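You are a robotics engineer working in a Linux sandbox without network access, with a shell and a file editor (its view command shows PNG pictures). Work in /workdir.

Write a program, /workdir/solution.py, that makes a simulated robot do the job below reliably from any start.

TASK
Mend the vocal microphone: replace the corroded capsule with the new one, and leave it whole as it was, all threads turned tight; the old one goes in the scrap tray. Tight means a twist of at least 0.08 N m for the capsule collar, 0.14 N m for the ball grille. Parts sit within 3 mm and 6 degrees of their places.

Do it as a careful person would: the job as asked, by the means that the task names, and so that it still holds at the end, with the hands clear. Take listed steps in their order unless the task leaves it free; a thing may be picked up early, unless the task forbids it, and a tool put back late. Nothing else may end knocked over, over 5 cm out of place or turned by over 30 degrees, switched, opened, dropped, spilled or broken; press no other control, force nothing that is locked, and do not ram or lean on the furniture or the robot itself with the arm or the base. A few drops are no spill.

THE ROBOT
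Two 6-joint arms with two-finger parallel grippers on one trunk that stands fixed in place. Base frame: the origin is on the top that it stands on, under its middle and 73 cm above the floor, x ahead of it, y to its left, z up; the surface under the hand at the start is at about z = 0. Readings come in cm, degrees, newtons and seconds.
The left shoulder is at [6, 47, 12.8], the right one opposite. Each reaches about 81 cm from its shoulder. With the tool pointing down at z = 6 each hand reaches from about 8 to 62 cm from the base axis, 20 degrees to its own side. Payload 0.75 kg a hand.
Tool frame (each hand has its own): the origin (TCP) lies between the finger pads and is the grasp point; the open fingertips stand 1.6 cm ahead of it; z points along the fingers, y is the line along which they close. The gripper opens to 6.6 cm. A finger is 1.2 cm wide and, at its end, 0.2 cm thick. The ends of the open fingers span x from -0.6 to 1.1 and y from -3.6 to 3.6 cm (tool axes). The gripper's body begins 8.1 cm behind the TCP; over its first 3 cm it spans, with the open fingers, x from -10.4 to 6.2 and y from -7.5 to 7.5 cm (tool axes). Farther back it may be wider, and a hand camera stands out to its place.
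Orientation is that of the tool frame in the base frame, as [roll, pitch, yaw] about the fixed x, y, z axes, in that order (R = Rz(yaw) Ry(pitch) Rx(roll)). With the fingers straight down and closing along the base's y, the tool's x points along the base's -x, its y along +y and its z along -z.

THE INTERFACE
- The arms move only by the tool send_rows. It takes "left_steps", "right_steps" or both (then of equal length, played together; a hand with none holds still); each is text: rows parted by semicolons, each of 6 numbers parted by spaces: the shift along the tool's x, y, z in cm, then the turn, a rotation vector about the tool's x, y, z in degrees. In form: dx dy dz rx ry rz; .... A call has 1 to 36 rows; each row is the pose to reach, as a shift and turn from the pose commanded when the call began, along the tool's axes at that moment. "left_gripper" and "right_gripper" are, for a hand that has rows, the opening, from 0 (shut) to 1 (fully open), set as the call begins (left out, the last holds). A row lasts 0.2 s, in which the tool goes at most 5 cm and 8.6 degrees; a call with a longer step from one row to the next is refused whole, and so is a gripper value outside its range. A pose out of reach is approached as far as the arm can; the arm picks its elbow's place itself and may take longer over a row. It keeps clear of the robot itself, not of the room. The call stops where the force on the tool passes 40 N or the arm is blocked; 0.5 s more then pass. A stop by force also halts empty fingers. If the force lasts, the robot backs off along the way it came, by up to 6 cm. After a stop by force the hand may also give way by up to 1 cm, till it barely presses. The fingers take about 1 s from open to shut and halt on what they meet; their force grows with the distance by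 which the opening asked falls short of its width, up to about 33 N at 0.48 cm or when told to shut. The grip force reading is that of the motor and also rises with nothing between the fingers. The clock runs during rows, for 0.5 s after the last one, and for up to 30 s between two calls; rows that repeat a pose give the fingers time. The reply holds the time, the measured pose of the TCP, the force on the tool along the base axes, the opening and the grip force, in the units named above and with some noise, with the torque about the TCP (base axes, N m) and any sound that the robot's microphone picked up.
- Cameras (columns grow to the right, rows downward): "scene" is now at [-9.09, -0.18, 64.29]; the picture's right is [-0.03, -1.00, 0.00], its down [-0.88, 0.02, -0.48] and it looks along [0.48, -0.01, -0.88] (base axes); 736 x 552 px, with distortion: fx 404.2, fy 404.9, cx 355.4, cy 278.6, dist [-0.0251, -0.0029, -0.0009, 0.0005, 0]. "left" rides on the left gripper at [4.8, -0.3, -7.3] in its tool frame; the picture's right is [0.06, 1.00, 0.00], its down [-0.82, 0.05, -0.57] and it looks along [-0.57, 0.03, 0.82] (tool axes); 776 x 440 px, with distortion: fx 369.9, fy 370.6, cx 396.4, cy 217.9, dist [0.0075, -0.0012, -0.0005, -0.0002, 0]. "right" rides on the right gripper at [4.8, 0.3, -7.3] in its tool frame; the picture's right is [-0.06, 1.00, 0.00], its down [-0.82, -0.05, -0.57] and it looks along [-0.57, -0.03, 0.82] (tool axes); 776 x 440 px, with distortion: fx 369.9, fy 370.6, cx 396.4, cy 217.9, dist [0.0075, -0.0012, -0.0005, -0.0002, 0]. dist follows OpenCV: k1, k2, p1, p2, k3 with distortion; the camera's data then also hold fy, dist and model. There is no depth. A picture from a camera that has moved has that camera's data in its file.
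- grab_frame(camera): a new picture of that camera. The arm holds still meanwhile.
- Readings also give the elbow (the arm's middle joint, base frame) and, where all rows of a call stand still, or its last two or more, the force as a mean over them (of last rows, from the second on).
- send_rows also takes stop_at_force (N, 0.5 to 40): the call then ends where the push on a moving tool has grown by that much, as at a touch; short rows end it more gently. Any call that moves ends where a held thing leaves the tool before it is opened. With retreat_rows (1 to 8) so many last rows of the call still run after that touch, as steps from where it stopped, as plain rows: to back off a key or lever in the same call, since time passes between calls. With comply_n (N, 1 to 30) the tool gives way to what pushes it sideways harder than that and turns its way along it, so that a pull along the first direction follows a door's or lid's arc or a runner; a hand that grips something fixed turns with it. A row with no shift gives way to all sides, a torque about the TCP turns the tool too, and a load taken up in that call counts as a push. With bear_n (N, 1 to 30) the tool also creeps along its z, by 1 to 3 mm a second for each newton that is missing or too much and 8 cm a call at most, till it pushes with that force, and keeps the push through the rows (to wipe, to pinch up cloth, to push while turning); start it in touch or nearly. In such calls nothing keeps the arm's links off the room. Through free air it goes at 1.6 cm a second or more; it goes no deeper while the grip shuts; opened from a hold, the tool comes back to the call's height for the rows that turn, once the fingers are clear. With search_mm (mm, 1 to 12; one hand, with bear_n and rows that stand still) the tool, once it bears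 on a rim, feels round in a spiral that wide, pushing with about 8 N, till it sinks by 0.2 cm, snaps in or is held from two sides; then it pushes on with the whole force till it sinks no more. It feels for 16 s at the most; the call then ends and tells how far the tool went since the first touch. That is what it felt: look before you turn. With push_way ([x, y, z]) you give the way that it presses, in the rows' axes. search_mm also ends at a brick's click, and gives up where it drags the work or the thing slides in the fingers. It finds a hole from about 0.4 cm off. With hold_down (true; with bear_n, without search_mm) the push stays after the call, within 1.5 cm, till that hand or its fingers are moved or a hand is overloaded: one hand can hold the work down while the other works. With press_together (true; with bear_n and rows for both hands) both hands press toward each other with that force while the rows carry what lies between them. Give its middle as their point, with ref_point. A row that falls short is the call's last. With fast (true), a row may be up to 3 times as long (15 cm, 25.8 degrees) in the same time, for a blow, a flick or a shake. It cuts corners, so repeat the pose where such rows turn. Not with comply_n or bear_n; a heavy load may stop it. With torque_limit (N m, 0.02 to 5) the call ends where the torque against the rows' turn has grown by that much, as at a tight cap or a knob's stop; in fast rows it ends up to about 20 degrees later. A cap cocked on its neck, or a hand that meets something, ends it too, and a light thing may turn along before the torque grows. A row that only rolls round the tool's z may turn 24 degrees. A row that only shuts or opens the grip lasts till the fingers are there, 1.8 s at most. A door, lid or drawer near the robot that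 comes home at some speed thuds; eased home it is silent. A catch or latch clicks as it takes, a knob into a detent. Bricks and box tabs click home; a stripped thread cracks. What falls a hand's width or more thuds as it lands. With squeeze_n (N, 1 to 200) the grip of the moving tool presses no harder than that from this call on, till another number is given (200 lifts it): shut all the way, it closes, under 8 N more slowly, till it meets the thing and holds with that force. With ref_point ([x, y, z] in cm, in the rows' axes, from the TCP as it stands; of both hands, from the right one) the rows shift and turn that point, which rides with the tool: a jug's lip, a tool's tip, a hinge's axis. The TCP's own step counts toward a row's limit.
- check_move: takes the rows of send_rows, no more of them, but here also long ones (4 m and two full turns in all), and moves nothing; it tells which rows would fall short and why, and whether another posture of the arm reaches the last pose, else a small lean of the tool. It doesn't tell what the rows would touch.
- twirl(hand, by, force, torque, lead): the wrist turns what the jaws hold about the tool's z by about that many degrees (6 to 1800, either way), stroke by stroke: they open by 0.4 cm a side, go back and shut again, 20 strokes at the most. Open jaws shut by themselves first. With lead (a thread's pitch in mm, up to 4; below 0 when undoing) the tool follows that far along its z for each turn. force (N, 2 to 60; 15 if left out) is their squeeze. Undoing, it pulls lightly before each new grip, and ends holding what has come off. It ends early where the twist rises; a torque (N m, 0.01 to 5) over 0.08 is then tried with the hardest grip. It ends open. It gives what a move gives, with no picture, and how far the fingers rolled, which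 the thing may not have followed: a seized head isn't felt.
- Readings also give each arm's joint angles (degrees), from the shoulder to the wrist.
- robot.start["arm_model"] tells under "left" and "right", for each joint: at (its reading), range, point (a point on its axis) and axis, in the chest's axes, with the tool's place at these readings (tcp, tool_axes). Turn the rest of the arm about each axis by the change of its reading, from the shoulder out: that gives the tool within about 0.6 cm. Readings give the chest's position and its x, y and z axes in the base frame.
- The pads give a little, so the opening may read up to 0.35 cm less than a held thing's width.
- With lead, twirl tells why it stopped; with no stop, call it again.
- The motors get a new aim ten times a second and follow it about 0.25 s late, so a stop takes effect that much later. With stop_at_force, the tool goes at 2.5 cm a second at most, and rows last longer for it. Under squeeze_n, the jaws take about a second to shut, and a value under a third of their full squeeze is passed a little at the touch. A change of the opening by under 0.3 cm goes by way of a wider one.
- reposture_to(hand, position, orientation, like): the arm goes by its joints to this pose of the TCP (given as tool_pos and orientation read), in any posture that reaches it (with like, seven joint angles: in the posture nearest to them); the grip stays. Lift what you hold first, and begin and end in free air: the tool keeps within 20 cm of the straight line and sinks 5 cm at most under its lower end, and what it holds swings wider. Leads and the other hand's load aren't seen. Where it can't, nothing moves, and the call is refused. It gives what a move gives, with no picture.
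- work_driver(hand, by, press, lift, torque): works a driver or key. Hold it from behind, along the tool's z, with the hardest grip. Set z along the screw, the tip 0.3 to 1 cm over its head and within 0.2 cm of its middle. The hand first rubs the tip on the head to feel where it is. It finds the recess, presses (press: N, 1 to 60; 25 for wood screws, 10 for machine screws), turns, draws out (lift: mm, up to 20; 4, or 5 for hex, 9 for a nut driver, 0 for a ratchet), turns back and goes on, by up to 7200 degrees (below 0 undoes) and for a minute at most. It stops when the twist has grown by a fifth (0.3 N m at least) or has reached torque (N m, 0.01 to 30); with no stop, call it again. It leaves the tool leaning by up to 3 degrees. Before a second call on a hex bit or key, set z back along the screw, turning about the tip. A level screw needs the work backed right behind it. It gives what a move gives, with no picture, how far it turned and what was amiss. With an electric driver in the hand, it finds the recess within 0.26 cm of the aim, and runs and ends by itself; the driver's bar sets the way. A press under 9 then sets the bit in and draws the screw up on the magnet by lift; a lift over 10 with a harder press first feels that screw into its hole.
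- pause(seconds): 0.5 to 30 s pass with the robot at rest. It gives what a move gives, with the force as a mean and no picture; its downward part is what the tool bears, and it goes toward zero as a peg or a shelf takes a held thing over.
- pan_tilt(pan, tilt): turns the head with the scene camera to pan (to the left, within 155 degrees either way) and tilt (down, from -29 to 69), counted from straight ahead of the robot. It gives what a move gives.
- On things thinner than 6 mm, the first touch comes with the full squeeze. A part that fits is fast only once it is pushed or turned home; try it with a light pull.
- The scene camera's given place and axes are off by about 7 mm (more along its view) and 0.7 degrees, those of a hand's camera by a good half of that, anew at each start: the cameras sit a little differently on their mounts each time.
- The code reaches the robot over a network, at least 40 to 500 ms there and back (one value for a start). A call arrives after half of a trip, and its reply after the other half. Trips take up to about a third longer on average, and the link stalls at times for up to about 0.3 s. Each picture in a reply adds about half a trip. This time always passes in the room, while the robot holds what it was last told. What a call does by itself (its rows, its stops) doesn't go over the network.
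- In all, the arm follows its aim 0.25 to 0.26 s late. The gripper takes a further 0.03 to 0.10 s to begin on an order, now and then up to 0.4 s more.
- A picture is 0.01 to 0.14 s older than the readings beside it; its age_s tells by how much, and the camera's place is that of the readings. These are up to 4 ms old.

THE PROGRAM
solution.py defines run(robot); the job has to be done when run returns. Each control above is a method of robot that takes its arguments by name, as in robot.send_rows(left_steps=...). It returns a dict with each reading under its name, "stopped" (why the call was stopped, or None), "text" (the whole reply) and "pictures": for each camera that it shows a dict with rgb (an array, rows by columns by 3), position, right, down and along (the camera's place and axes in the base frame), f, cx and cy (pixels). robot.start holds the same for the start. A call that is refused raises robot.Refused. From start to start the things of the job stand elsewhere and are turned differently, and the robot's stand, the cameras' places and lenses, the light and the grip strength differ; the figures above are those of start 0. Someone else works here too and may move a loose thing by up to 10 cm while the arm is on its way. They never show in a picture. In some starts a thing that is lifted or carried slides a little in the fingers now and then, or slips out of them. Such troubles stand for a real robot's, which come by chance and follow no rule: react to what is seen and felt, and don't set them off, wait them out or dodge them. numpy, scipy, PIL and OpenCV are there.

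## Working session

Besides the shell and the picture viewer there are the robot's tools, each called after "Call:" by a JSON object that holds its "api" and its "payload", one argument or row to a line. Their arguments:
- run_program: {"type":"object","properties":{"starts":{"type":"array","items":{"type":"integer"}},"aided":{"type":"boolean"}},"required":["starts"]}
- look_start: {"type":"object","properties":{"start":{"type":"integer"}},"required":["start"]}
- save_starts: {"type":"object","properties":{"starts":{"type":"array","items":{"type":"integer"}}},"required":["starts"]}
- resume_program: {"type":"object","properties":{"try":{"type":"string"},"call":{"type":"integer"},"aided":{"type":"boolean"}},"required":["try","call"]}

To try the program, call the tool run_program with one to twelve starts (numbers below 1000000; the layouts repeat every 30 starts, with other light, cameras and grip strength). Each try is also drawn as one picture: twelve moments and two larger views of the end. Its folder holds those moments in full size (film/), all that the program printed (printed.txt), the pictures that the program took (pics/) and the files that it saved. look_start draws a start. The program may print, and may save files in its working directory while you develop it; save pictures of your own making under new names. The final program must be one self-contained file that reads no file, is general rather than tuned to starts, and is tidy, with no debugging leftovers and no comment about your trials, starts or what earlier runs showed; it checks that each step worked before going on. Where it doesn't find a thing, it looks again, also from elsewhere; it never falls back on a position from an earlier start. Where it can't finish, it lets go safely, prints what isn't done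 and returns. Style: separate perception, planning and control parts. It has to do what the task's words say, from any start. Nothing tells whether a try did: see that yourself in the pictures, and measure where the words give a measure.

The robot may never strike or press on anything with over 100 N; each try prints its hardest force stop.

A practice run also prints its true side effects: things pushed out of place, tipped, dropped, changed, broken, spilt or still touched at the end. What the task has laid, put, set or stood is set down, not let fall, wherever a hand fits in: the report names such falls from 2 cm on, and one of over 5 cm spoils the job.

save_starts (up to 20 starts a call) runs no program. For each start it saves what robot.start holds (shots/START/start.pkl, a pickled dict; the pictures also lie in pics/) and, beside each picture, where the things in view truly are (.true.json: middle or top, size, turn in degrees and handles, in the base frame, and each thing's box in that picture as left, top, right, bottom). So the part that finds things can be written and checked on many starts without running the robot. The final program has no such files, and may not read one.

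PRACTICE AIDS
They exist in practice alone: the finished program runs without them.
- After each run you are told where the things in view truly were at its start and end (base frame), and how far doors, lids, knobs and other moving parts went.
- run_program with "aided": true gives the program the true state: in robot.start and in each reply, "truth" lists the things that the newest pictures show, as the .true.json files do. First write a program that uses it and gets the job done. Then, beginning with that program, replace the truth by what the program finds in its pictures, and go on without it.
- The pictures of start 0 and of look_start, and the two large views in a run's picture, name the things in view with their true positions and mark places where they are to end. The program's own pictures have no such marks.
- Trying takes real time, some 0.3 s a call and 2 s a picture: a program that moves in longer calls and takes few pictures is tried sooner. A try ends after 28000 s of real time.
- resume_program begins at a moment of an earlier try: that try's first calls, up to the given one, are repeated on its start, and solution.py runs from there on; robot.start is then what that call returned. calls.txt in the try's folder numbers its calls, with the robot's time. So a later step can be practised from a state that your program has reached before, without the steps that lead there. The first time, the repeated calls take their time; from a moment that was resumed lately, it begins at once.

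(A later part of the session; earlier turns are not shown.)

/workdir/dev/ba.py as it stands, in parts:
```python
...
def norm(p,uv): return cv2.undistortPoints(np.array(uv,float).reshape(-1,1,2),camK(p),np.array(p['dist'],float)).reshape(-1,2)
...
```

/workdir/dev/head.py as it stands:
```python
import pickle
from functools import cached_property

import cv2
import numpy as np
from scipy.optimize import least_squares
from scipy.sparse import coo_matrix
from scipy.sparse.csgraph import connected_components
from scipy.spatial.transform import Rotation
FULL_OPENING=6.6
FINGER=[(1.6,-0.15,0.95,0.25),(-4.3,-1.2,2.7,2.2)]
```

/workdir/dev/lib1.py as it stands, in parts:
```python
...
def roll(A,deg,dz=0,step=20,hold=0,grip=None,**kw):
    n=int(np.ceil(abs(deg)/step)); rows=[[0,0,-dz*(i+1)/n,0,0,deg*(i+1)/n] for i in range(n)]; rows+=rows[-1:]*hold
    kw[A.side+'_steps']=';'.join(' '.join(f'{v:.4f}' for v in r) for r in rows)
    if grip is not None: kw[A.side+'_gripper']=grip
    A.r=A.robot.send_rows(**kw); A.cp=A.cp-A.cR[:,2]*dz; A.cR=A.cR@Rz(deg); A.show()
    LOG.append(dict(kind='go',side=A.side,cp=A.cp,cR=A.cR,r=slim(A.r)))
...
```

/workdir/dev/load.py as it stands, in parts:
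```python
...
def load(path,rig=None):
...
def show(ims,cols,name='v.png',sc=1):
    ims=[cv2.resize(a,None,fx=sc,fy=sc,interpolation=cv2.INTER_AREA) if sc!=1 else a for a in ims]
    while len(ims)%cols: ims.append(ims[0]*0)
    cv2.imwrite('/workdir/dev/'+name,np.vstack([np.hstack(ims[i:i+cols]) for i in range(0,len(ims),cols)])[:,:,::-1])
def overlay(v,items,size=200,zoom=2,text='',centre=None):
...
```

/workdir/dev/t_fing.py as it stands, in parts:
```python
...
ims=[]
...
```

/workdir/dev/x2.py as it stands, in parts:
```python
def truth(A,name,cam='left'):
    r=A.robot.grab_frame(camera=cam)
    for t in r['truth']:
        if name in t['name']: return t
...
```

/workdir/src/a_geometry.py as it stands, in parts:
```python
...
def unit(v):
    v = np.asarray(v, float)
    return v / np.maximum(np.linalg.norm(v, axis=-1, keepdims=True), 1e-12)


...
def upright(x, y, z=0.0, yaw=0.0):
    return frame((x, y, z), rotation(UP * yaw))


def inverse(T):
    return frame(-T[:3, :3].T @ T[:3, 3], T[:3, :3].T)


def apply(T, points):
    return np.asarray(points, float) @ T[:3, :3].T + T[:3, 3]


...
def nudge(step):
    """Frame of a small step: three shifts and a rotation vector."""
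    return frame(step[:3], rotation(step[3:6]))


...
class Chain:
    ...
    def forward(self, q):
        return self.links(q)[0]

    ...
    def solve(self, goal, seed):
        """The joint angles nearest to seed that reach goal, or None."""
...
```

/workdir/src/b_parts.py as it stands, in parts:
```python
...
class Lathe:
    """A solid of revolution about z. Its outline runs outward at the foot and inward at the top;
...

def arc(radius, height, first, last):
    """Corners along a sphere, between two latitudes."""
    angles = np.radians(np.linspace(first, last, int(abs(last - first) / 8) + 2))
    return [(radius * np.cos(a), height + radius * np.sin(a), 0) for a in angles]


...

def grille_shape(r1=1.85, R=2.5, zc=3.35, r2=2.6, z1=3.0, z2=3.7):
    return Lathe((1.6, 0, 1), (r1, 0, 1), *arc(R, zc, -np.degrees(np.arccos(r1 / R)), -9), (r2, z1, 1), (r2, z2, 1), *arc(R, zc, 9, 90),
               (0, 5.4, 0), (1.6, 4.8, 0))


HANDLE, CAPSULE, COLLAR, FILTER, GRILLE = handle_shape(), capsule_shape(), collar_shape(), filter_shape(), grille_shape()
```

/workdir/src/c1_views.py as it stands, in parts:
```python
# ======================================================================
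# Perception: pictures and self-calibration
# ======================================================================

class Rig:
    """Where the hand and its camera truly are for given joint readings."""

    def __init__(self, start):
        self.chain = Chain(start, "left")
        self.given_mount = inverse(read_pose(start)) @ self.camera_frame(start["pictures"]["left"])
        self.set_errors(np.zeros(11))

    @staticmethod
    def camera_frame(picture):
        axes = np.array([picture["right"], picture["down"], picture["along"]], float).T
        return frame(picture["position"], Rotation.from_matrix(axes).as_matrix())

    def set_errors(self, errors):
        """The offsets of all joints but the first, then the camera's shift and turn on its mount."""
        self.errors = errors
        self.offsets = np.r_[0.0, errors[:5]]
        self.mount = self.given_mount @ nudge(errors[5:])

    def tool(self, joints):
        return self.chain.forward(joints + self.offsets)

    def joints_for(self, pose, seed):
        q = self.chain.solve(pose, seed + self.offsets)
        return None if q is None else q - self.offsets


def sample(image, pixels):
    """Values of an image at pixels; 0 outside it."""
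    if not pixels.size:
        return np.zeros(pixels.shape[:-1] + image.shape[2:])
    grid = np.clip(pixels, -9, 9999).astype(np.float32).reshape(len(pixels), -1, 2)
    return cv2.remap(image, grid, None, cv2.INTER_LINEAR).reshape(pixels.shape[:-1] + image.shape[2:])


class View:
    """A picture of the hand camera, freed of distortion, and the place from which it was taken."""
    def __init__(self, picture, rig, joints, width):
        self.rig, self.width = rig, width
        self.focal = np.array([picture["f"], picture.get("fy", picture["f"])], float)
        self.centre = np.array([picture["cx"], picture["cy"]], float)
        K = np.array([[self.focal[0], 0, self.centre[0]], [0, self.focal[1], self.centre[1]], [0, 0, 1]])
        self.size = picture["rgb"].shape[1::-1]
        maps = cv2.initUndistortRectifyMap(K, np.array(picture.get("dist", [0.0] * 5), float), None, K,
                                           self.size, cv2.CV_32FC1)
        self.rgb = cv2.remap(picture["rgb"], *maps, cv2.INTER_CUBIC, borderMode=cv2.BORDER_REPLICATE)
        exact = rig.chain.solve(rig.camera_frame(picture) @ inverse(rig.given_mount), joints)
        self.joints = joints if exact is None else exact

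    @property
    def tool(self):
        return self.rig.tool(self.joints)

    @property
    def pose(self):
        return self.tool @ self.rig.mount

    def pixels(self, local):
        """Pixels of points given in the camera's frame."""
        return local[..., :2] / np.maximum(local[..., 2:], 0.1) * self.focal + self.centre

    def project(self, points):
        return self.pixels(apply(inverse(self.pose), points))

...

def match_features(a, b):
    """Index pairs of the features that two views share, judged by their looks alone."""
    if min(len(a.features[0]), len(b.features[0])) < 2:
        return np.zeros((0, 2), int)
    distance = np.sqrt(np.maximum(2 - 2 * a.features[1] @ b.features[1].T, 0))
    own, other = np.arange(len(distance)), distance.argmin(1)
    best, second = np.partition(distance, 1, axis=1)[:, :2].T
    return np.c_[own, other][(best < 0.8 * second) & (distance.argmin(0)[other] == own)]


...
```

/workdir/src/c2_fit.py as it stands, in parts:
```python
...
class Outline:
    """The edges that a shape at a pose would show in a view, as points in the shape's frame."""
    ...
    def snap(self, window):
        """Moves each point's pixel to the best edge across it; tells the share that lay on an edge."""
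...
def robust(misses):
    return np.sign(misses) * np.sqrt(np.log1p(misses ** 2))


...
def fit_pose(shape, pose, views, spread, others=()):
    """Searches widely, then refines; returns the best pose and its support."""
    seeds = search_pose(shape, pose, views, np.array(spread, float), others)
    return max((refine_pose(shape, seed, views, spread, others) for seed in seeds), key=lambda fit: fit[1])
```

```bash
cd /workdir && cat dev/lib1.py dev/x2.py; cat solution.py | head -80; ls shots/17 shots/17/pics
```

```text
import numpy as np, cv2, pickle, json, time
from scipy.spatial.transform import Rotation as Rot

def rpy(o): return Rot.from_euler('xyz', o, degrees=True).as_matrix()
def Rz(a): return Rot.from_euler('z', a, degrees=True).as_matrix()
def Ry(a): return Rot.from_euler('y', a, degrees=True).as_matrix()
def Rx(a): return Rot.from_euler('x', a, degrees=True).as_matrix()
DOWN=np.diag([-1.,1,-1])
LOG=[]
def slim(r): return {k:v for k,v in r.items() if k not in('pictures','truth')}
class Arm:
    def __init__(s, robot, side):
        s.robot=robot; s.side=side; s.r=robot.start
        s.cp,s.cR=s.pose(); s.quiet=False
    def pose(s):
        return np.array(s.r[s.side+'_tool_pos'],float), rpy(s.r[s.side+'_orientation'])
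    def rows(s,p,R,step=3.0,turn=7.0,hold=0):
        d=s.cR.T@(p-s.cp); rv=np.degrees(Rot.from_matrix(s.cR.T@R).as_rotvec())
        n=int(max(1,np.ceil(np.linalg.norm(d)/step),np.ceil(np.linalg.norm(rv)/turn)))
        rows=[np.r_[d,rv]*(i+1)/n for i in range(n)]
        rows+=[rows[-1]]*hold
        return ';'.join(' '.join(f'{v:.4f}' for v in r) for r in rows)
    def go(s,p,R=None,grip=None,step=3.0,turn=7.0,hold=0,**kw):
        p=np.array(p,float)
        if R is None: R=s.cR
        kw[s.side+'_steps']=s.rows(p,R,step,turn,hold)
        if grip is not None: kw[s.side+'_gripper']=grip
        s.r=s.robot.send_rows(**kw)
        s.cp,s.cR=p,R
        LOG.append(dict(kind='go',side=s.side,cp=p,cR=R,r=slim(s.r)))
        s.show()
        return s.r
    def pic(s,cam=None):
        cam=cam or s.side
        r=s.robot.grab_frame(camera=cam)
        LOG.append(dict(kind='pic',side=cam,r=slim(s.r),pic=r['pictures'][cam]))
        return r['pictures'][cam]
    def show(s):
        if s.quiet: return
        m,mR=s.pose(); r=s.r; k=s.side
        print('cmd',s.cp.round(2),'err',(m-s.cp).round(2),np.degrees(Rot.from_matrix(mR@s.cR.T).as_rotvec()).round(1),'F',r[k+'_ft_force'],'T',r[k+'_ft_torque'],'w',r[k+'_gripper_width'],r[k+'_gripper_force'],'t',r['t'],r['stopped'],r['text'].split('\n')[0] if not r['text'].startswith('t:') else '')
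def dump(robot,name='log.pkl'):
    pickle.dump(dict(start=dict(robot.start),log=LOG),open(name,'wb'))
def settle(A,p,R,n=3,**kw):
    p=np.array(p,float); q=A.quiet; A.quiet=True
    m,mR=A.pose()
    A.go(p+getattr(A,'bias',0),R,**kw)
    for i in range(n):
        m,mR=A.pose()
        if np.linalg.norm(m-p)<0.04: break
        A.go(A.cp+0.8*(p-m),Rot.from_rotvec(0.8*Rot.from_matrix(R@mR.T).as_rotvec()).as_matrix()@A.cR)
    A.quiet=q; A.show()
def resync(A,r):
    A.r=r; A.cp,A.cR=A.pose(); LOG.append(dict(kind='other',side=A.side,r=slim(r)))
    k=A.side
    print('>>',[l for l in r['text'].split('\n') if not l.startswith(('right_','chest','head','left_elbow','left_joint '))])
def yawof(R): return np.degrees(np.arctan2(-R[1,0],-R[0,0]))
def roll(A,deg,dz=0,step=20,hold=0,grip=None,**kw):
    n=int(np.ceil(abs(deg)/step)); rows=[[0,0,-dz*(i+1)/n,0,0,deg*(i+1)/n] for i in range(n)]; rows+=rows[-1:]*hold
    kw[A.side+'_steps']=';'.join(' '.join(f'{v:.4f}' for v in r) for r in rows)
    if grip is not None: kw[A.side+'_gripper']=grip
    A.r=A.robot.send_rows(**kw); A.cp=A.cp-A.cR[:,2]*dz; A.cR=A.cR@Rz(deg); A.show()
    LOG.append(dict(kind='go',side=A.side,cp=A.cp,cR=A.cR,r=slim(A.r)))
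def tr(A,*names):
    r=A.robot.grab_frame(camera='right'); LOG.append(dict(kind='pic',side='right',r=slim(A.r),pic=r['pictures']['right'],truth=r.get('truth')))
    print([(t["name"][:8],t.get('centre'),t['size'],t['yaw'],t.get('tilt'),t.get('foot_top_z')) for t in r['truth'] if any(n in t['name'] for n in names)])
def truth(A,name,cam='left'):
    r=A.robot.grab_frame(camera=cam)
    for t in r['truth']:
        if name in t['name']: return t
def tstr(t): return None if t is None else (t.get('centre'),t['yaw'],t.get('tilt'),t.get('foot_top_z'))
def st(A,tag=''):
    m,mR=A.pose(); r=A.r; k=A.side
    return f"{tag} p{m.round(2)} c{A.cp.round(2)} tilt{np.degrees(mR[:2,2]).round(1)} yaw{yawof(mR):.0f} F{r[k+'_ft_force']} T{r[k+'_ft_torque']} w{r[k+'_gripper_width']} {(r['stopped'] or '')[:60]}"
def servo(A,p,R,n=6,tol=0.05,g=0.8):
    p=np.array(p,float)
    for i in range(n):
        m,mR=A.pose()
        e=p-m; rv=Rot.from_matrix(R@mR.T).as_rotvec()
        if np.hypot(*e[:2])<tol and abs(e[2])<0.15 and np.degrees(np.linalg.norm(rv))<0.8: break
        gg=1.0 if np.linalg.norm(e)>1.5 else g
        A.go(A.cp+gg*e,Rot.from_rotvec(gg*rv).as_matrix()@A.cR)
def down(A,xy,z,R,step=0.4,**kw):
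    while True:
        m,mR=A.pose()
        if m[2]<z+0.08: break
        e=np.r_[0.7*(np.array(xy)-m[:2]),-min(step,m[2]-z)]; rv=Rot.from_matrix(R@mR.T).as_rotvec()
        A.go(A.cp+e,Rot.from_rotvec(0.6*rv).as_matrix()@A.cR,**kw)
        if A.r['stopped']: break
import numpy as np, cv2, pickle, json, time
from scipy.spatial.transform import Rotation as Rot

def rpy(o): return Rot.from_euler('xyz', o, degrees=True).as_matrix()
def Rz(a): return Rot.from_euler('z', a, degrees=True).as_matrix()
def Ry(a): return Rot.from_euler('y', a, degrees=True).as_matrix()
def Rx(a): return Rot.from_euler('x', a, degrees=True).as_matrix()
DOWN=np.diag([-1.,1,-1])
LOG=[]
def slim(r): return {k:v for k,v in r.items() if k not in('pictures','truth')}
class Arm:
    def __init__(s, robot, side):
        s.robot=robot; s.side=side; s.r=robot.start
        s.cp,s.cR=s.pose(); s.quiet=False
    def pose(s):
        return np.array(s.r[s.side+'_tool_pos'],float), rpy(s.r[s.side+'_orientation'])
    def rows(s,p,R,step=3.0,turn=7.0,hold=0):
        d=s.cR.T@(p-s.cp); rv=np.degrees(Rot.from_matrix(s.cR.T@R).as_rotvec())
        n=int(max(1,np.ceil(np.linalg.norm(d)/step),np.ceil(np.linalg.norm(rv)/turn)))
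        rows=[np.r_[d,rv]*(i+1)/n for i in range(n)]
        rows+=[rows[-1]]*hold
        return ';'.join(' '.join(f'{v:.4f}' for v in r) for r in rows)
    def go(s,p,R=None,grip=None,step=3.0,turn=7.0,hold=0,**kw):
        p=np.array(p,float)
        if R is None: R=s.cR
        kw[s.side+'_steps']=s.rows(p,R,step,turn,hold)
        if grip is not None: kw[s.side+'_gripper']=grip
        s.r=s.robot.send_rows(**kw)
        s.cp,s.cR=p,R
        LOG.append(dict(kind='go',side=s.side,cp=p,cR=R,r=slim(s.r)))
        s.show()
        return s.r
    def pic(s,cam=None):
        cam=cam or s.side
        r=s.robot.grab_frame(camera=cam)
        LOG.append(dict(kind='pic',side=cam,r=slim(s.r),pic=r['pictures'][cam]))
        return r['pictures'][cam]
    def show(s):
        if s.quiet: return
        m,mR=s.pose(); r=s.r; k=s.side
        print('cmd',s.cp.round(2),'err',(m-s.cp).round(2),np.degrees(Rot.from_matrix(mR@s.cR.T).as_rotvec()).round(1),'F',r[k+'_ft_force'],'T',r[k+'_ft_torque'],'w',r[k+'_gripper_width'],r[k+'_gripper_force'],'t',r['t'],r['stopped'],r['text'].split('\n')[0] if not r['text'].startswith('t:') else '')
def dump(robot,name='log.pkl'):
    pickle.dump(dict(start=dict(robot.start),log=LOG),open(name,'wb'))
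def settle(A,p,R,n=3,**kw):
    p=np.array(p,float); q=A.quiet; A.quiet=True
    m,mR=A.pose()
    A.go(p+getattr(A,'bias',0),R,**kw)
    for i in range(n):
        m,mR=A.pose()
        if np.linalg.norm(m-p)<0.04: break
        A.go(A.cp+0.8*(p-m),Rot.from_rotvec(0.8*Rot.from_matrix(R@mR.T).as_rotvec()).as_matrix()@A.cR)
    A.quiet=q; A.show()
def resync(A,r):
    A.r=r; A.cp,A.cR=A.pose(); LOG.append(dict(kind='other',side=A.side,r=slim(r)))
    k=A.side
    print('>>',[l for l in r['text'].split('\n') if not l.startswith(('right_','chest','head','left_elbow','left_joint '))])
def yawof(R): return np.degrees(np.arctan2(-R[1,0],-R[0,0]))
def roll(A,deg,dz=0,step=20,hold=0,grip=None,**kw):
    n=int(np.ceil(abs(deg)/step)); rows=[[0,0,-dz*(i+1)/n,0,0,deg*(i+1)/n] for i in range(n)]; rows+=rows[-1:]*hold
    kw[A.side+'_steps']=';'.join(' '.join(f'{v:.4f}' for v in r) for r in rows)
    if grip is not None: kw[A.side+'_gripper']=grip
    A.r=A.robot.send_rows(**kw); A.cp=A.cp-A.cR[:,2]*dz; A.cR=A.cR@Rz(deg); A.show()
    LOG.append(dict(kind='go',side=A.side,cp=A.cp,cR=A.cR,r=slim(A.r)))
def tr(A,*names):
    r=A.robot.grab_frame(camera='right'); LOG.append(dict(kind='pic',side='right',r=slim(A.r),pic=r['pictures']['right'],truth=r.get('truth')))
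    print([(t["name"][:8],t.get('centre'),t['size'],t['yaw'],t.get('tilt'),t.get('foot_top_z')) for t in r['truth'] if any(n in t['name'] for n in names)])
def truth(A,name,cam='left'):
    r=A.robot.grab_frame(camera=cam)
    for t in r['truth']:
        if name in t['name']: return t
def tstr(t): return None if t is None else (t.get('centre'),t['yaw'],t.get('tilt'),t.get('foot_top_z'))
def st(A,tag=''):
    m,mR=A.pose(); r=A.r; k=A.side
    return f"{tag} p{m.round(2)} c{A.cp.round(2)} tilt{np.degrees(mR[:2,2]).round(1)} yaw{yawof(mR):.0f} F{r[k+'_ft_force']} T{r[k+'_ft_torque']} w{r[k+'_gripper_width']} {(r['stopped'] or '')[:60]}"
def servo(A,p,R,n=6,tol=0.05,g=0.8):
    p=np.array(p,float)
    for i in range(n):
        m,mR=A.pose()
        e=p-m; rv=Rot.from_matrix(R@mR.T).as_rotvec()
        if np.hypot(*e[:2])<tol and abs(e[2])<0.15 and np.degrees(np.linalg.norm(rv))<0.8: break
shots/17:
pics
start.pkl

shots/17/pics:
000_left.json
000_left.png
000_left.true.json
000_right.json
000_right.png
000_right.true.json
000_scene.json
000_scene.png
000_scene.true.json
```

```bash
cd /workdir/dev && cat > t_show.py <<'EOF'
from load import *
s=sys.argv[1]
d,rig,views=load(f'../runs/024_start{s}')
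print([v.tag for v in views])
show([v.rgb for v in views[:16]],4,sc=0.6)
EOF
python3 t_show.py 17
```

```text
['sweep', 'sweep', 'sweep', 'sweep', 'sweep', 'sweep', 'sweep', 'sweep', 'sweep', 'sweep', 'sweep', 'mic', 'mic', 'mic', 'via', 'low', 'low', 'low', 'via']
```

View /workdir/dev/v.png

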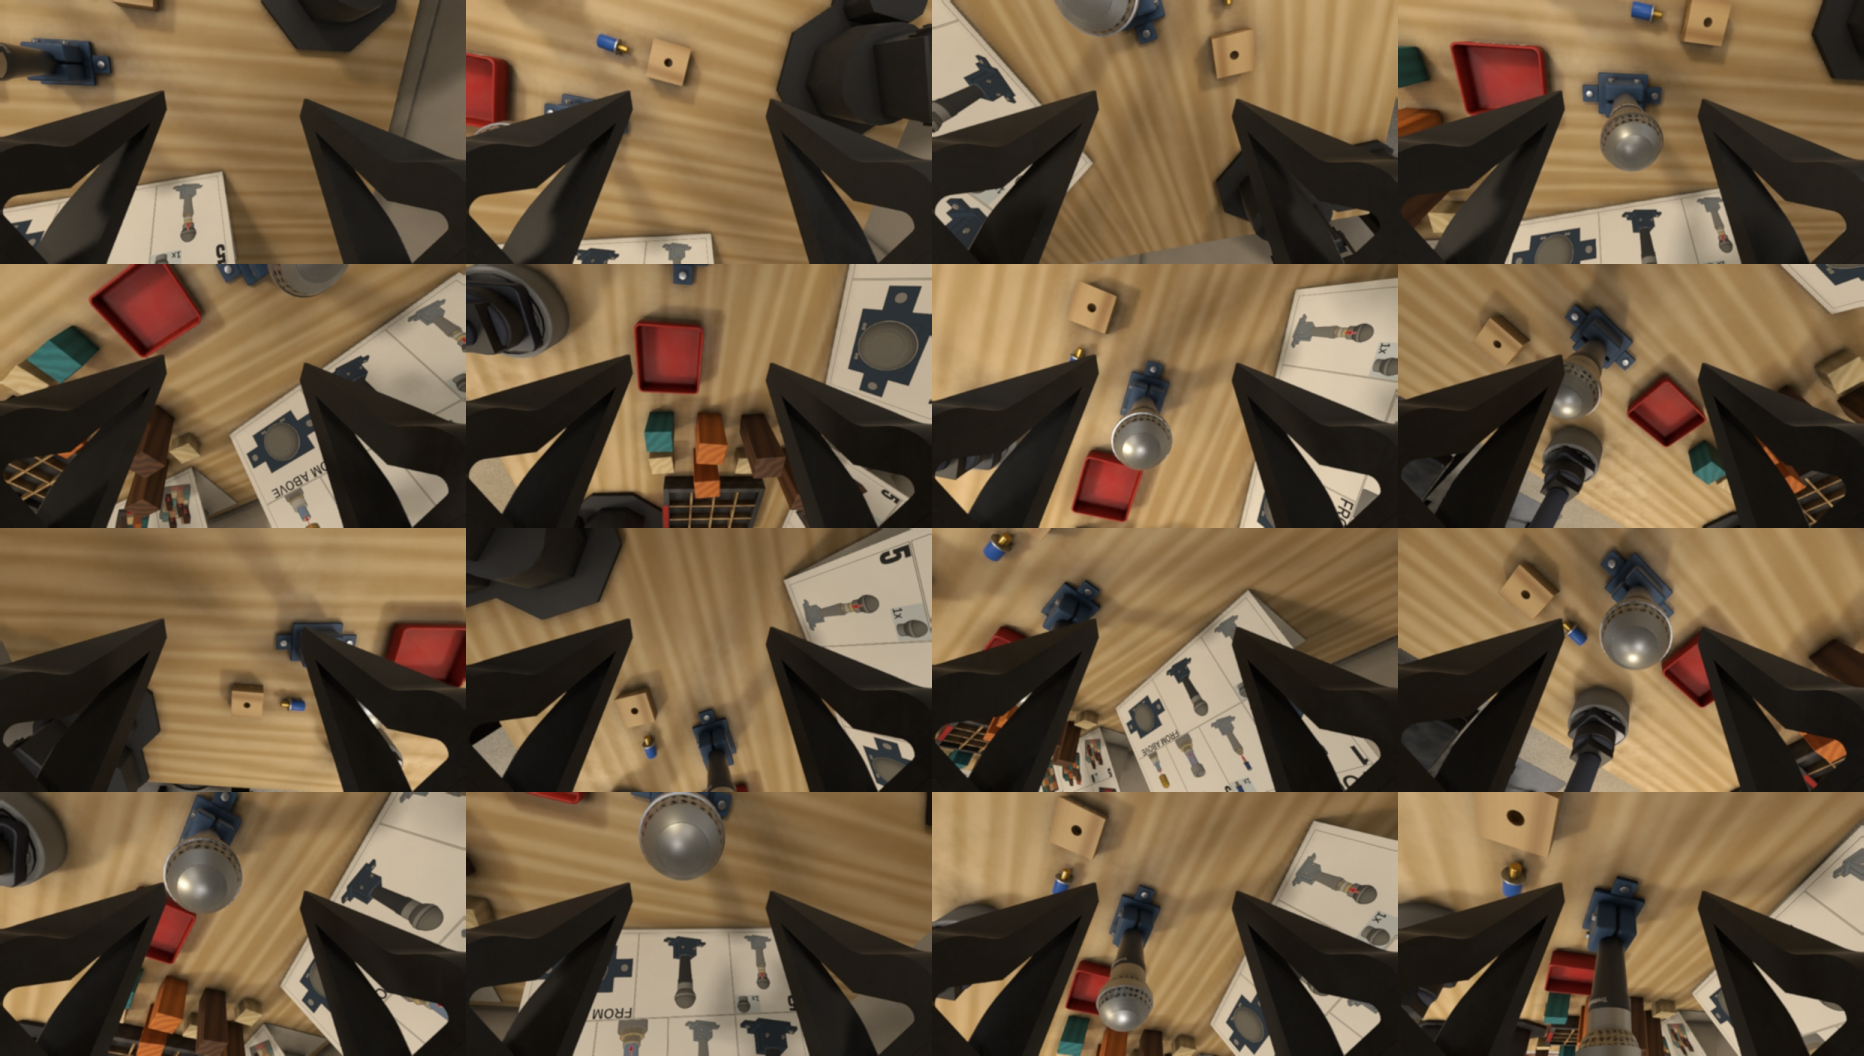

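```bash
cd /workdir/dev && cat t_fing.py; cat > t_a.py <<'EOF'
from load import *
E=pickle.load(open('cal24.pkl','rb')); ims=[]
for s in [0,1,3,17,21,22]:
    d,rig,views=load(f'../runs/024_start{s}'); rig.set_errors(E[s]); v=views[8]
    print(s,E[s],v.width)
    for side in (-1,1):
        P=np.array([(x,side*(v.width/2+y),z) for z,back,front,thick in FINGER for x in (back,front) for y in (0,thick)])
        px=v.pixels(apply(inverse(rig.mount),P)); c=px[:4].mean(0); z=6
        M=np.array([[z,0,150-z*c[0]],[0,z,100-z*c[1]]]); a=cv2.warpAffine(np.clip(v.rgb.astype(float)**.6*11,0,255).astype(np.uint8),M,(300,300),flags=cv2.INTER_CUBIC)
        q=px@M[:,:2].T+M[:,2]
        for i in range(4): cv2.line(a,tuple(q[i].astype(int)),tuple(q[i+4].astype(int)),(0,255,0),1)
        ims.append(a)
print(views[3].truth['ball grille'],views[3].truth.keys())
show(ims,6)
EOF
python3 t_a.py
```

```text
from load import *
E={}
ims=[]
for s in [0,1,3,17,21,22]:
    d,rig,views=load(f'../runs/024_start{s}'); Calibration(rig,views).run(); E[s]=rig.errors
    G=np.percentile([v.rgb.max(2) for v in views],80,axis=0).astype(np.float32); v=views[0]; w=np.mean([v.width for v in views])
    # render the silhouette into the plane y=+-w/2 (tool x,z)
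    row=[]
    for side in(-1,1):
        X,Z=np.meshgrid(np.arange(-2,2.5,.0125),np.arange(-2.5,2.5,.0125)); P=np.stack([X,X*0+side*w/2,Z],-1)
        uv=v.pixels(apply(inverse(rig.mount),P)).astype(np.float32); a=cv2.remap(G,uv[...,0],uv[...,1],cv2.INTER_CUBIC)
        a=cv2.cvtColor(np.clip(a*1.6,0,255).astype(np.uint8),cv2.COLOR_GRAY2RGB)
        for x in(-.6,0,.6): a[:,int((x+2)/.0125)]=(255,0,0)
        for z in(0,1.6): a[int((z+2.5)/.0125)]=(0,255,0)
        cv2.putText(a,f'{s} {side}',(4,16),0,.6,(0,0,255),2); ims.append(a)
pickle.dump(E,open('cal24.pkl','wb')); show(ims,4)
0 [ 0.22 -0.5  -0.34 -0.78  0.55  0.34 -0.25 -0.14 -0.    0.26  0.11] 6.6
1 [ 0.23 -0.28 -3.6  -0.21  1.15 -0.24  0.17  0.54 -0.09  0.09  0.05] 6.61
3 [ 0.58  0.16 -3.08  1.28  0.07 -0.1  -0.49  0.08  0.21 -0.56 -0.38] 6.59
17 [-0.95  0.69 -3.68  2.85  0.9   0.15 -0.09 -0.94  0.12  0.1   0.  ] 6.61
21 [ 0.32 -0.27 -0.03  0.01  4.56  0.46 -0.2   0.18  0.22  0.03 -0.27] 6.57
22 [ 0.59 -0.68  3.71  0.19  1.6   0.29  0.12 -0.23 -0.11 -0.37 -0.38] 6.59
{'name': 'ball grille', 'centre': [19.8, 0.0, 15.1], 'size': [5.2, 5.2, 5.8], 'yaw': -90.0, 'tilt': 0, 'foot_top_z': [12.2, 18.1]} dict_keys(['new capsule', 'ball grille', 'scrap tray', 'capsule stand', 'extra long block', 'diffuser leaflet', 'short block', 'diffuser frame', 'long block', 'medium block', 'microphone leaflet'])
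```

View /workdir/dev/v.png

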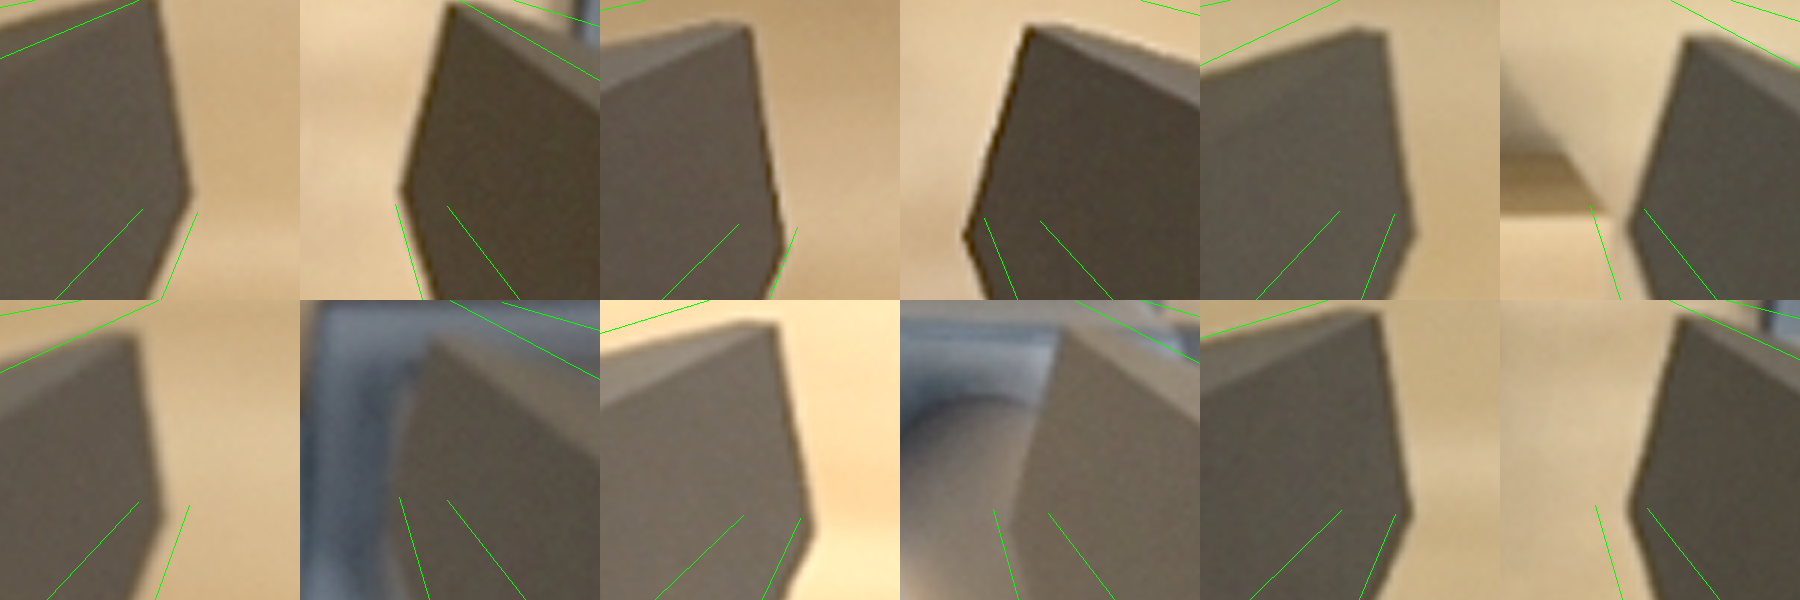

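```bash
cd /workdir/dev && cat > t_a.py <<'EOF'
from load import *
E=pickle.load(open('cal24.pkl','rb')); ims=[]
for s,idx in [(0,(12,15,16,17)),(21,(12,15,16,17))]:
    d,rig,views=load(f'../runs/024_start{s}'); rig.set_errors(E[s]); T={k:t for v in views for k,t in v.truth.items()}
    x,y,_=T['ball grille']['centre']
    for i in idx:
        v=views[i]; c=v.project([x,y,13.5]); z=2.2
        M=np.array([[z,0,230-z*c[0]],[0,z,260-z*c[1]]]); ims.append(cv2.warpAffine(v.rgb,M,(460,520),flags=cv2.INTER_CUBIC))
show(ims,4)
EOF
python3 t_a.py
```

```text
(no output)
```

View /workdir/dev/v.png

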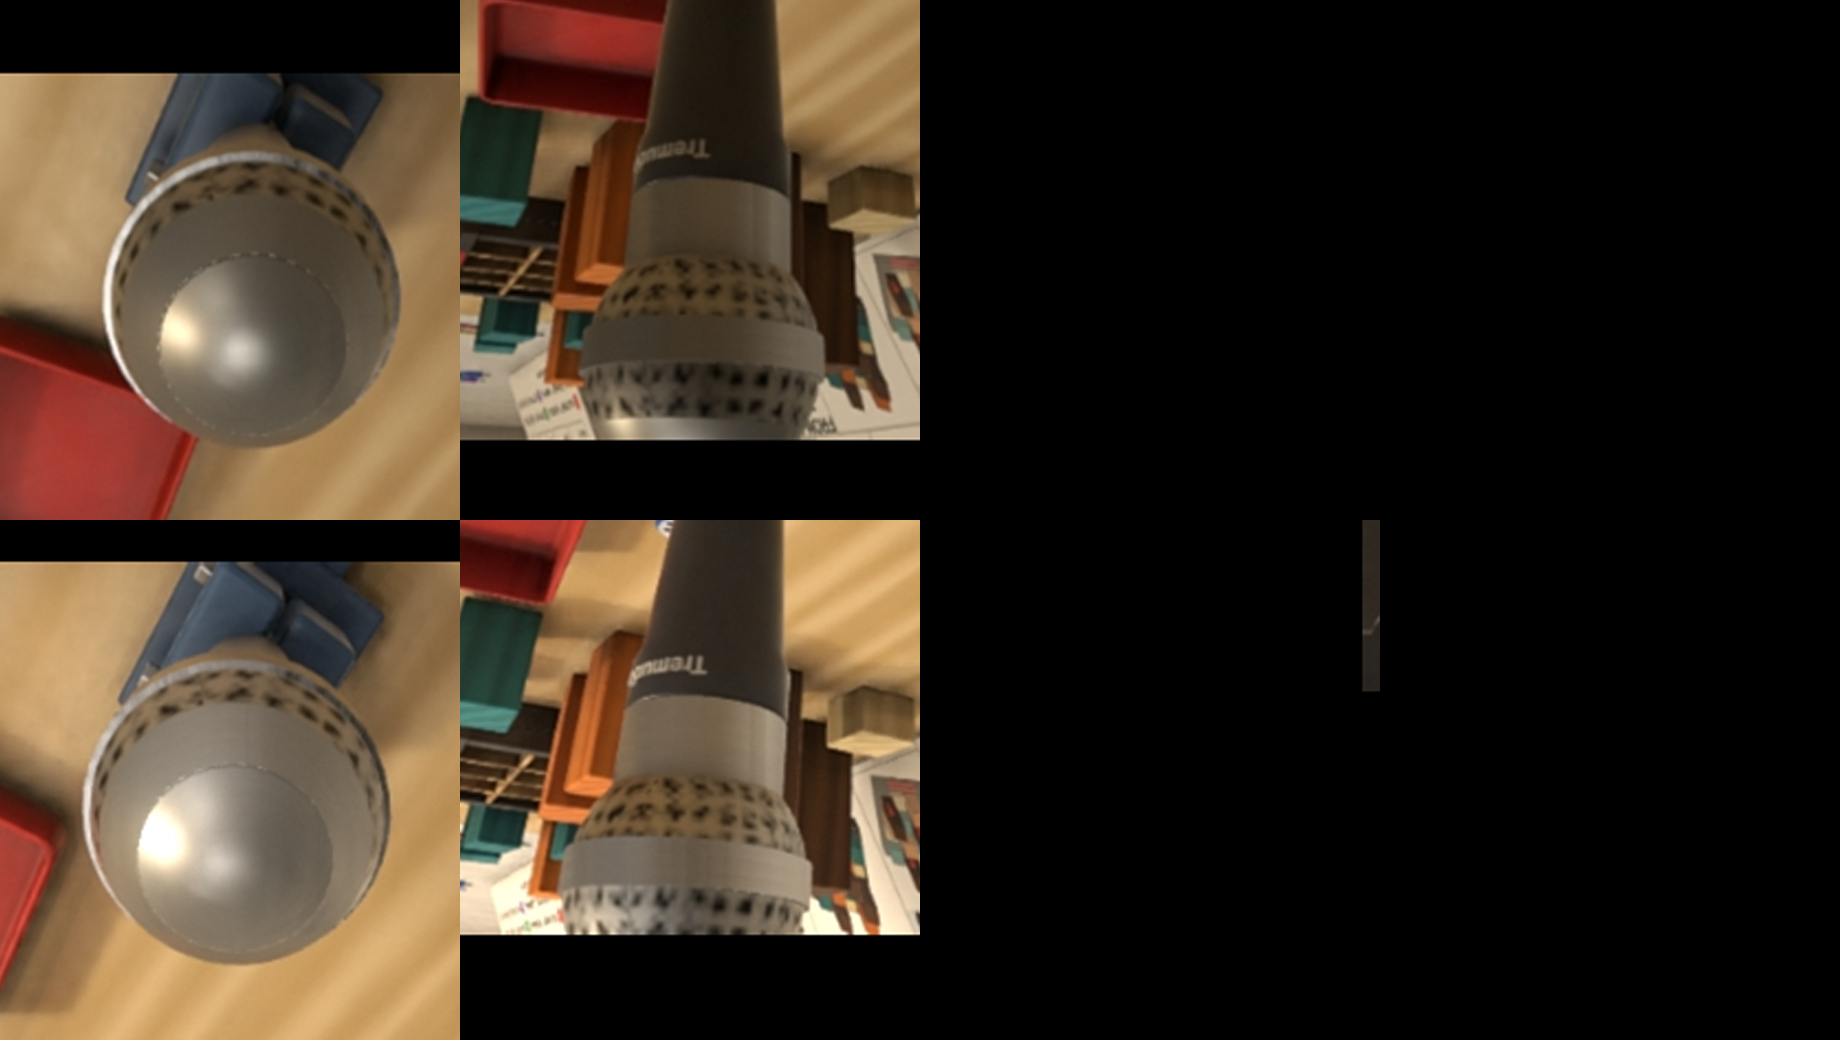

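```bash
cd /workdir && python3 - <<'EOF'
s=open('src/c1_views.py').read()
i=s.index('def match_features')
open('src/c1_views.py','w').write(s[:i].rstrip()+'\n')
open('src/c3_calibration.py','w').write('''# ======================================================================
# Perception: self-calibration
# ======================================================================

def match_features(a, b):
    """The rays of the features that two views share, judged by their looks alone."""
    (rays_a, marks_a), (rays_b, marks_b) = a.features, b.features
    if min(len(rays_a), len(rays_b)) < 2:
        return np.zeros((0, 2, 3))
    distance = np.sqrt(np.maximum(2 - 2 * marks_a @ marks_b.T, 0))
    other = distance.argmin(1)
    best, second = np.partition(distance, 1, axis=1)[:, :2].T
    good = (best < 0.8 * second) & (distance.argmin(0)[other] == np.arange(len(other)))
    return np.stack([rays_a[good], rays_b[other[good]]], axis=1)


class Calibration:
    """Finds the joints' offsets and the camera's place on the hand, so that the views agree."""

    SPREAD = np.array([1.5, 1.5, 3.0, 3.0, 3.0] + [0.5] * 3 + [0.5] * 3)

    def __init__(self, rig):
        self.rig, self.views = rig, []
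        self.rays, self.owners = np.zeros((0, 2, 3)), np.zeros((0, 2), int)

    def add(self, view):
        for number, other in enumerate(self.views):
            rays = match_features(view, other)
            self.rays = np.r_[self.rays, rays]
            self.owners = np.r_[self.owners, np.tile([len(self.views), number], (len(rays), 1))]
        self.views.append(view)

    def _gaps(self, pairs=slice(None)):
        """By how many pixels the two lines of sight to each feature miss each other."""
        poses = np.array([view.pose for view in self.views])[self.owners[pairs]]
        ways = np.einsum("nkij,nkj->nki", poses[..., :3, :3], self.rays[pairs])
        normals = np.cross((poses[:, 1] - poses[:, 0])[:, None, :3, 3], ways)
        return self.views[0].focal[0] * (normals[:, 0] * ways[:, 1]).sum(1) / np.sqrt((normals ** 2).sum((1, 2)) + 1e-9)

    def _adjust(self, tolerance, misses=lambda place: [], place=()):
        pairs = np.abs(self._gaps()) < 5 * tolerance

        def residuals(values):
            self.rig.set_errors(values[:11])
            return np.r_[robust(self._gaps(pairs) / tolerance), misses(values[11:]), values[:11] / self.SPREAD]

        values = least_squares(residuals, np.r_[self.rig.errors, place], max_nfev=10).x
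        self.rig.set_errors(values[:11])
        return values[11:]

    def by_features(self):
        for tolerance in (15, 5, 2, 0.7):
            self._adjust(tolerance)

    def by_edges(self, place):
        """Adds the edges of the fingers and of the whole microphone, whose place it returns."""
        for window in (8, 5, 3, 2, 1.5):
            handle, grille = upright(*place), upright(*place, GRILLE_FOOT)
            fingers = [Outline(view, OPEN_FINGERS, view.tool) for view in self.views[::2]]
            handles = [Outline(view, HANDLE, handle, [(GRILLE, grille)]) for view in self.views]
            grilles = [Outline(view, GRILLE, grille, [(HANDLE, handle)]) for view in self.views]
            for outline in fingers + handles + grilles:
                outline.snap(window)

            def misses(at):
                return 0.5 * robust(np.concatenate(
                    [outline.misses(outline.view.tool) for outline in fingers]
                    + [outline.misses(upright(*at)) for outline in handles]
                    + [outline.misses(upright(*at, GRILLE_FOOT)) for outline in grilles]) / (0.35 * window))

            place = self._adjust(max(0.25 * window, 0.6), misses, place)
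        return place
''')
s=open('src/b_parts.py').read()
s=s.replace('''def arc(''','''class Wire:
    """Straight edges that are always in sight, each given by its two ends."""

    height = 0.0

    def __init__(self, ends):
        self.corners = np.array(ends, float)

    def edges(self, eye, spacing):
        along = np.linspace(0.1, 0.9, 12)[:, None, None]
        sides = self.corners[:, 1] - self.corners[:, 0]
        return (self.corners[:, 0] + along * sides).reshape(-1, 3), np.tile(unit(sides), (12, 1))


def finger_shape(xb=-0.15, xf=0.95, z=1.6, x2=1.8, y=3.3, y2=3.3, z2=1.6):
    return Wire([ends for side in (-1, 1) for ends in (((xb, side * y2, z2), (xf, side * y, z)), ((xf, side * y, z), (x2, side * y, -1.4)))])


def arc(''')
s=s.replace('''def grille_shape(r1=1.85, R=2.5, zc=3.35, r2=2.6, z1=3.0, z2=3.7):
    return Lathe((1.6, 0, 1), (r1, 0, 1), *arc(R, zc, -np.degrees(np.arccos(r1 / R)), -9), (r2, z1, 1), (r2, z2, 1), *arc(R, zc, 9, 90),
               (0, 5.4, 0), (1.6, 4.8, 0))''','''def grille_shape(r1=1.85, R=2.5, zc=3.35, r2=2.6, z1=3.0, z2=3.7, top=57.0, zn=1.7, z0=0.0):
    return Lathe((1.6, z0, 1), (r1, z0, 1), (r1, zn, 0), *arc(R, zc, -38, -10), (r2, z1, 1), (r2, z2, 1), *arc(R, zc, 10, 50),
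                 (R * np.cos(np.radians(top)), zc + R * np.sin(np.radians(top)), 1), *arc(R, zc, 64, 90), (0, 5.4, 0), (1.6, 4.8, 0))''')
s+="OPEN_FINGERS = finger_shape()\nGRILLE_FOOT = 12.2\n"
open('src/b_parts.py','w').write(s)
s=open('src/c1_views.py').read()
s=s.replace('''        self.mount = self.given_mount @ nudge(errors[5:])

    def tool(self, joints):
        return self.chain.forward(joints + self.offsets)
''','''        self.mount = self.given_mount @ nudge(errors[5:])

    def tool(self, joints):
        return self.chain.forward(joints + self.offsets)
''')
s=s.replace('''        self.joints = joints if exact is None else exact

    @property
    def tool(self):
        return self.rig.tool(self.joints)
''','''        self.joints = joints if exact is None else exact
        self._offsets = self._tool = None

    @property
    def tool(self):
        if self._offsets is not self.rig.offsets:
            self._offsets, self._tool = self.rig.offsets, self.rig.tool(self.joints)
        return self._tool
''')
s=s.replace("self.errors = errors\n","self.errors = np.array(errors)\n")
open('src/c1_views.py','w').write(s)
EOF
cd dev && cat > dims.py <<'EOF'
"offline fit of dimensions: linearised in the parameters"
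from load import *
import inspect
from scipy.sparse import lil_matrix
def defaults(f): return {k:p.default for k,p in inspect.signature(f).parameters.items()}
def sens(f,par,names,o):
    "d points / d params (N,3,k)"
    sh=f(**par); D=np.stack([(f(**{**par,n:par[n]+1e-3}).corners-sh.corners)/1e-3 for n in names],-1) if names else np.zeros(sh.corners.shape+(0,))
    P=o.points
    if isinstance(sh,Wire):
        A=sh.corners[:,0]; S=sh.corners[:,1]-A; Q=P; DA,DB=D[:,0],D[:,1]
    else:
        A=sh.corners; S=sh.sides; Q=np.c_[np.hypot(P[:,0],P[:,1]),P[:,2]]; DA,DB=D,np.roll(D,-1,0)
    t=np.clip(((Q[:,None]-A)*S).sum(-1)/((S*S).sum(-1)+1e-12),0,1); i=np.linalg.norm(Q[:,None]-A-t[...,None]*S,axis=-1).argmin(1); t=t[np.arange(len(Q)),i][:,None,None]
    d=DA[i]*(1-t)+DB[i]*t
    if isinstance(sh,Wire): return d
    rad=unit(P*[1,1,0]); return rad[:,:,None]*d[:,0:1]+UP[None,:,None]*d[:,1:2]
def miss(o,pose,J,dp): return o.weights*((o.view.project(apply(pose,o.points+J@dp))-o.targets)*o.normals).sum(1)
def joint(groups,nshared,prior,iters=4):
    "groups: list of (x0, fn(x,shared)); Gauss-Newton with Schur structure"
    X=[g[0].copy() for g in groups]; S=np.zeros(nshared)
    for _ in range(iters):
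        H=np.diag(1/prior**2); b=-S/prior**2; back=[]
        for x,(_,fn) in zip(X,groups):
            r=fn(x,S); A=np.stack([(fn(x+1e-4*e,S)-r)/1e-4 for e in np.eye(len(x))],1); B=np.stack([(fn(x,S+1e-4*e)-r)/1e-4 for e in np.eye(nshared)],1)
            Ai=np.linalg.inv(A.T@A+1e-6*np.eye(len(x))); H+=B.T@B-B.T@A@Ai@A.T@B; b+=-B.T@r+B.T@A@Ai@A.T@r; back.append((Ai@A.T,r,B))
        d=np.linalg.solve(H,b); S+=d
        for x,(P,r,B) in zip(X,back): x-=P@(r+B@d)
    return X,S,np.sqrt(np.diag(np.linalg.inv(H)))
EOF
cat > t_dims1.py <<'EOF'
from dims import *
E=pickle.load(open('cal24.pkl','rb')); C=[]
for s in [0,1,3,17,21,22]:
    d,rig,views=load(f'../runs/024_start{s}'); rig.set_errors(E[s]); T={k:t for v in views for k,t in v.truth.items()}
    c=Calibration(rig); t=time.time()
    for v in views: c.add(v)
    xy=T['ball grille']['centre'][:2]; g,_=fit_pose(GRILLE,upright(*xy,12.2),views,[1.5,1.5,.5,0,0,0]); c.place=c.by_edges(g[:2,3]); C.append(c); print(s,xy,c.place,rig.errors,'%.1f'%(time.time()-t))
F={'f':finger_shape,'h':handle_shape,'g':grille_shape}; par={k:defaults(f) for k,f in F.items()}
names={'f':['xb','xf','z','x2','y2'],'h':['r1','r2','r3'],'g':['r1','R','zc','r2','z1','z2','top']}; off=np.cumsum([0]+[len(names[k]) for k in F])
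for it,win in enumerate((3,2,2,1.5)):
    sh={k:F[k](**par[k]) for k in F}; groups=[]
    for c in C:
        h,g=upright(*c.place),upright(*c.place,12.2); O=[('f',Outline(v,sh['f'],v.tool)) for v in c.views[::2]]+[('h',Outline(v,sh['h'],h,[(sh['g'],g)])) for v in c.views]+[('g',Outline(v,sh['g'],g,[(sh['h'],h)])) for v in c.views]
        O=[(k,o,sens(F[k],par[k],names[k],o)) for k,o in O if len(o.points)>3]; sup=[o.snap(win) for k,o,J in O]; pairs=np.abs(c._gaps())<3
        def fn(x,S,c=c,O=O,pairs=pairs):
            c.rig.set_errors(x[:11]); P={'h':upright(*x[11:]),'g':upright(*x[11:],12.2)}; dp={k:S[off[i]:off[i+1]] for i,k in enumerate(F)}
            return np.r_[robust(c._gaps(pairs)/.6),x[:11]/c.SPREAD,.5*robust(np.concatenate([miss(o,P.get(k,o.view.tool),J,dp[k]) for k,o,J in O])/.5)]
        groups.append((np.r_[c.rig.errors,c.place],fn))
        if it==3: print({k:'%.2f'%np.concatenate([s for s,(kk,_,_) in zip(sup,O) if kk==k]).mean() for k in F})
    pr=np.array([3 if n=='top' else .1 for k in F for n in names[k]]); X,S,sd=joint(groups,off[-1],pr,3)
    for c,x in zip(C,X): c.rig.set_errors(x[:11]); c.place=x[11:]
    for i,k in enumerate(F):
        for n,dv in zip(names[k],S[off[i]:]): par[k][n]+=dv
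    print({k:{n:round(float(par[k][n]),3) for n in names[k]} for k in F})
print(sd*10)
for c in C: print(c.place,c.rig.errors,'%.2f'%np.median(abs(c._gaps())))
sh={k:F[k](**par[k]) for k in F}; ims=[]
for c in (C[0],C[3],C[4]):
    h,g=upright(*c.place),upright(*c.place,12.2)
    for i in (3,12,15): ims.append(overlay(c.views[i],[(sh['g'],g,[(sh['h'],h)]),(sh['h'],h,[(sh['g'],g)])],260,1.4))
    v=c.views[3]; ims.append(overlay(v,[(sh['f'],v.tool)],260,1.4,centre=(280,250)))
show(ims,4)
EOF
time python3 t_dims1.py
```

```text
0 [19.8, 0.0] [20.24 -0.01] [ 0.22 -0.61 -0.3  -0.67  1.74  0.45 -0.25 -0.14 -0.02 -0.44  1.1 ] 11.9
1 [14.8, 5.0] [15.85  5.44] [ 0.19 -0.12 -3.6  -0.33  0.58 -0.24  0.02  0.61 -0.28  0.36 -0.45] 12.8
3 [19.8, 0.0] [19.94  0.66] [ 0.64  0.   -3.08  1.43 -0.09 -0.13 -0.48  0.07  0.19 -0.45 -0.49] 10.9
17 [19.8, 10.0] [19.39 10.5 ] [ 0.36  0.5  -3.65  2.83  0.59  0.18 -0.13 -0.97  0.02  0.23 -0.32] 8.8
21 [19.8, 10.0] [19.99 10.06] [ 0.29 -0.23 -0.06 -0.02  4.95  0.49 -0.21  0.19  0.2  -0.2   0.05] 9.8
22 [19.8, 0.0] [18.99 -0.55] [ 0.6  -0.96  3.76  0.42  1.92  0.28  0.2  -0.34 -0.08 -0.51 -0.07] 10.0
{'f': {'xb': -0.148, 'xf': 0.87, 'z': 1.605, 'x2': 1.848, 'y2': 3.3}, 'h': {'r1': 1.376, 'r2': 1.732, 'r3': 1.898}, 'g': {'r1': 1.896, 'R': 2.528, 'zc': 3.325, 'r2': 2.608, 'z1': 2.918, 'z2': 3.718, 'top': 54.465}}
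{'f': {'xb': -0.146, 'xf': 0.858, 'z': 1.596, 'x2': 1.858, 'y2': 3.304}, 'h': {'r1': 1.371, 'r2': 1.725, 'r3': 1.897}, 'g': {'r1': 1.897, 'R': 2.529, 'zc': 3.331, 'r2': 2.61, 'z1': 2.921, 'z2': 3.724, 'top': 54.122}}
{'f': {'xb': -0.132, 'xf': 0.853, 'z': 1.592, 'x2': 1.863, 'y2': 3.307}, 'h': {'r1': 1.368, 'r2': 1.724, 'r3': 1.897}, 'g': {'r1': 1.897, 'R': 2.53, 'zc': 3.333, 'r2': 2.61, 'z1': 2.921, 'z2': 3.723, 'top': 54.067}}
{'f': '0.53', 'h': '0.52', 'g': '0.62'}
{'f': '0.43', 'h': '0.62', 'g': '0.61'}
{'f': '0.34', 'h': '0.52', 'g': '0.60'}
{'f': '0.58', 'h': '0.47', 'g': '0.50'}
{'f': '0.45', 'h': '0.54', 'g': '0.63'}
{'f': '0.63', 'h': '0.54', 'g': '0.59'}
{'f': {'xb': -0.124, 'xf': 0.849, 'z': 1.596, 'x2': 1.869, 'y2': 3.306}, 'h': {'r1': 1.371, 'r2': 1.724, 'r3': 1.898}, 'g': {'r1': 1.897, 'R': 2.529, 'zc': 3.334, 'r2': 2.61, 'z1': 2.922, 'z2': 3.722, 'top': 54.056}}
[1.   0.05 0.12 0.04 0.04 0.04 0.04 0.03 0.03 0.02 0.06 0.01 0.06 0.05 0.53]
[20.24 -0.01] [ 0.05 -0.4  -0.31 -0.84  2.41  0.51 -0.24 -0.15  0.02 -0.8   1.62] 2.79
[15.84  5.42] [ 0.15 -0.08 -3.61 -0.38  1.18 -0.22  0.05  0.62 -0.23  0.05  0.04] 4.22
[19.96  0.67] [ 0.49  0.16 -3.1   1.31  0.63 -0.06 -0.48  0.07  0.22 -0.85  0.07] 1.45
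[19.4  10.47] [ 0.36  0.53 -3.67  2.77  0.28  0.13 -0.09 -1.01  0.07  0.42 -0.54] 1.48
[19.98 10.08] [ 0.15 -0.13 -0.07 -0.09  5.05  0.5  -0.22  0.18  0.2  -0.25  0.12] 3.70
[18.99 -0.54] [ 0.44 -0.75  3.75  0.27  1.95  0.28  0.2  -0.36 -0.07 -0.52 -0.05] 4.62
real	1m26.814s
user	2m4.831s
sys	0m4.882s
```

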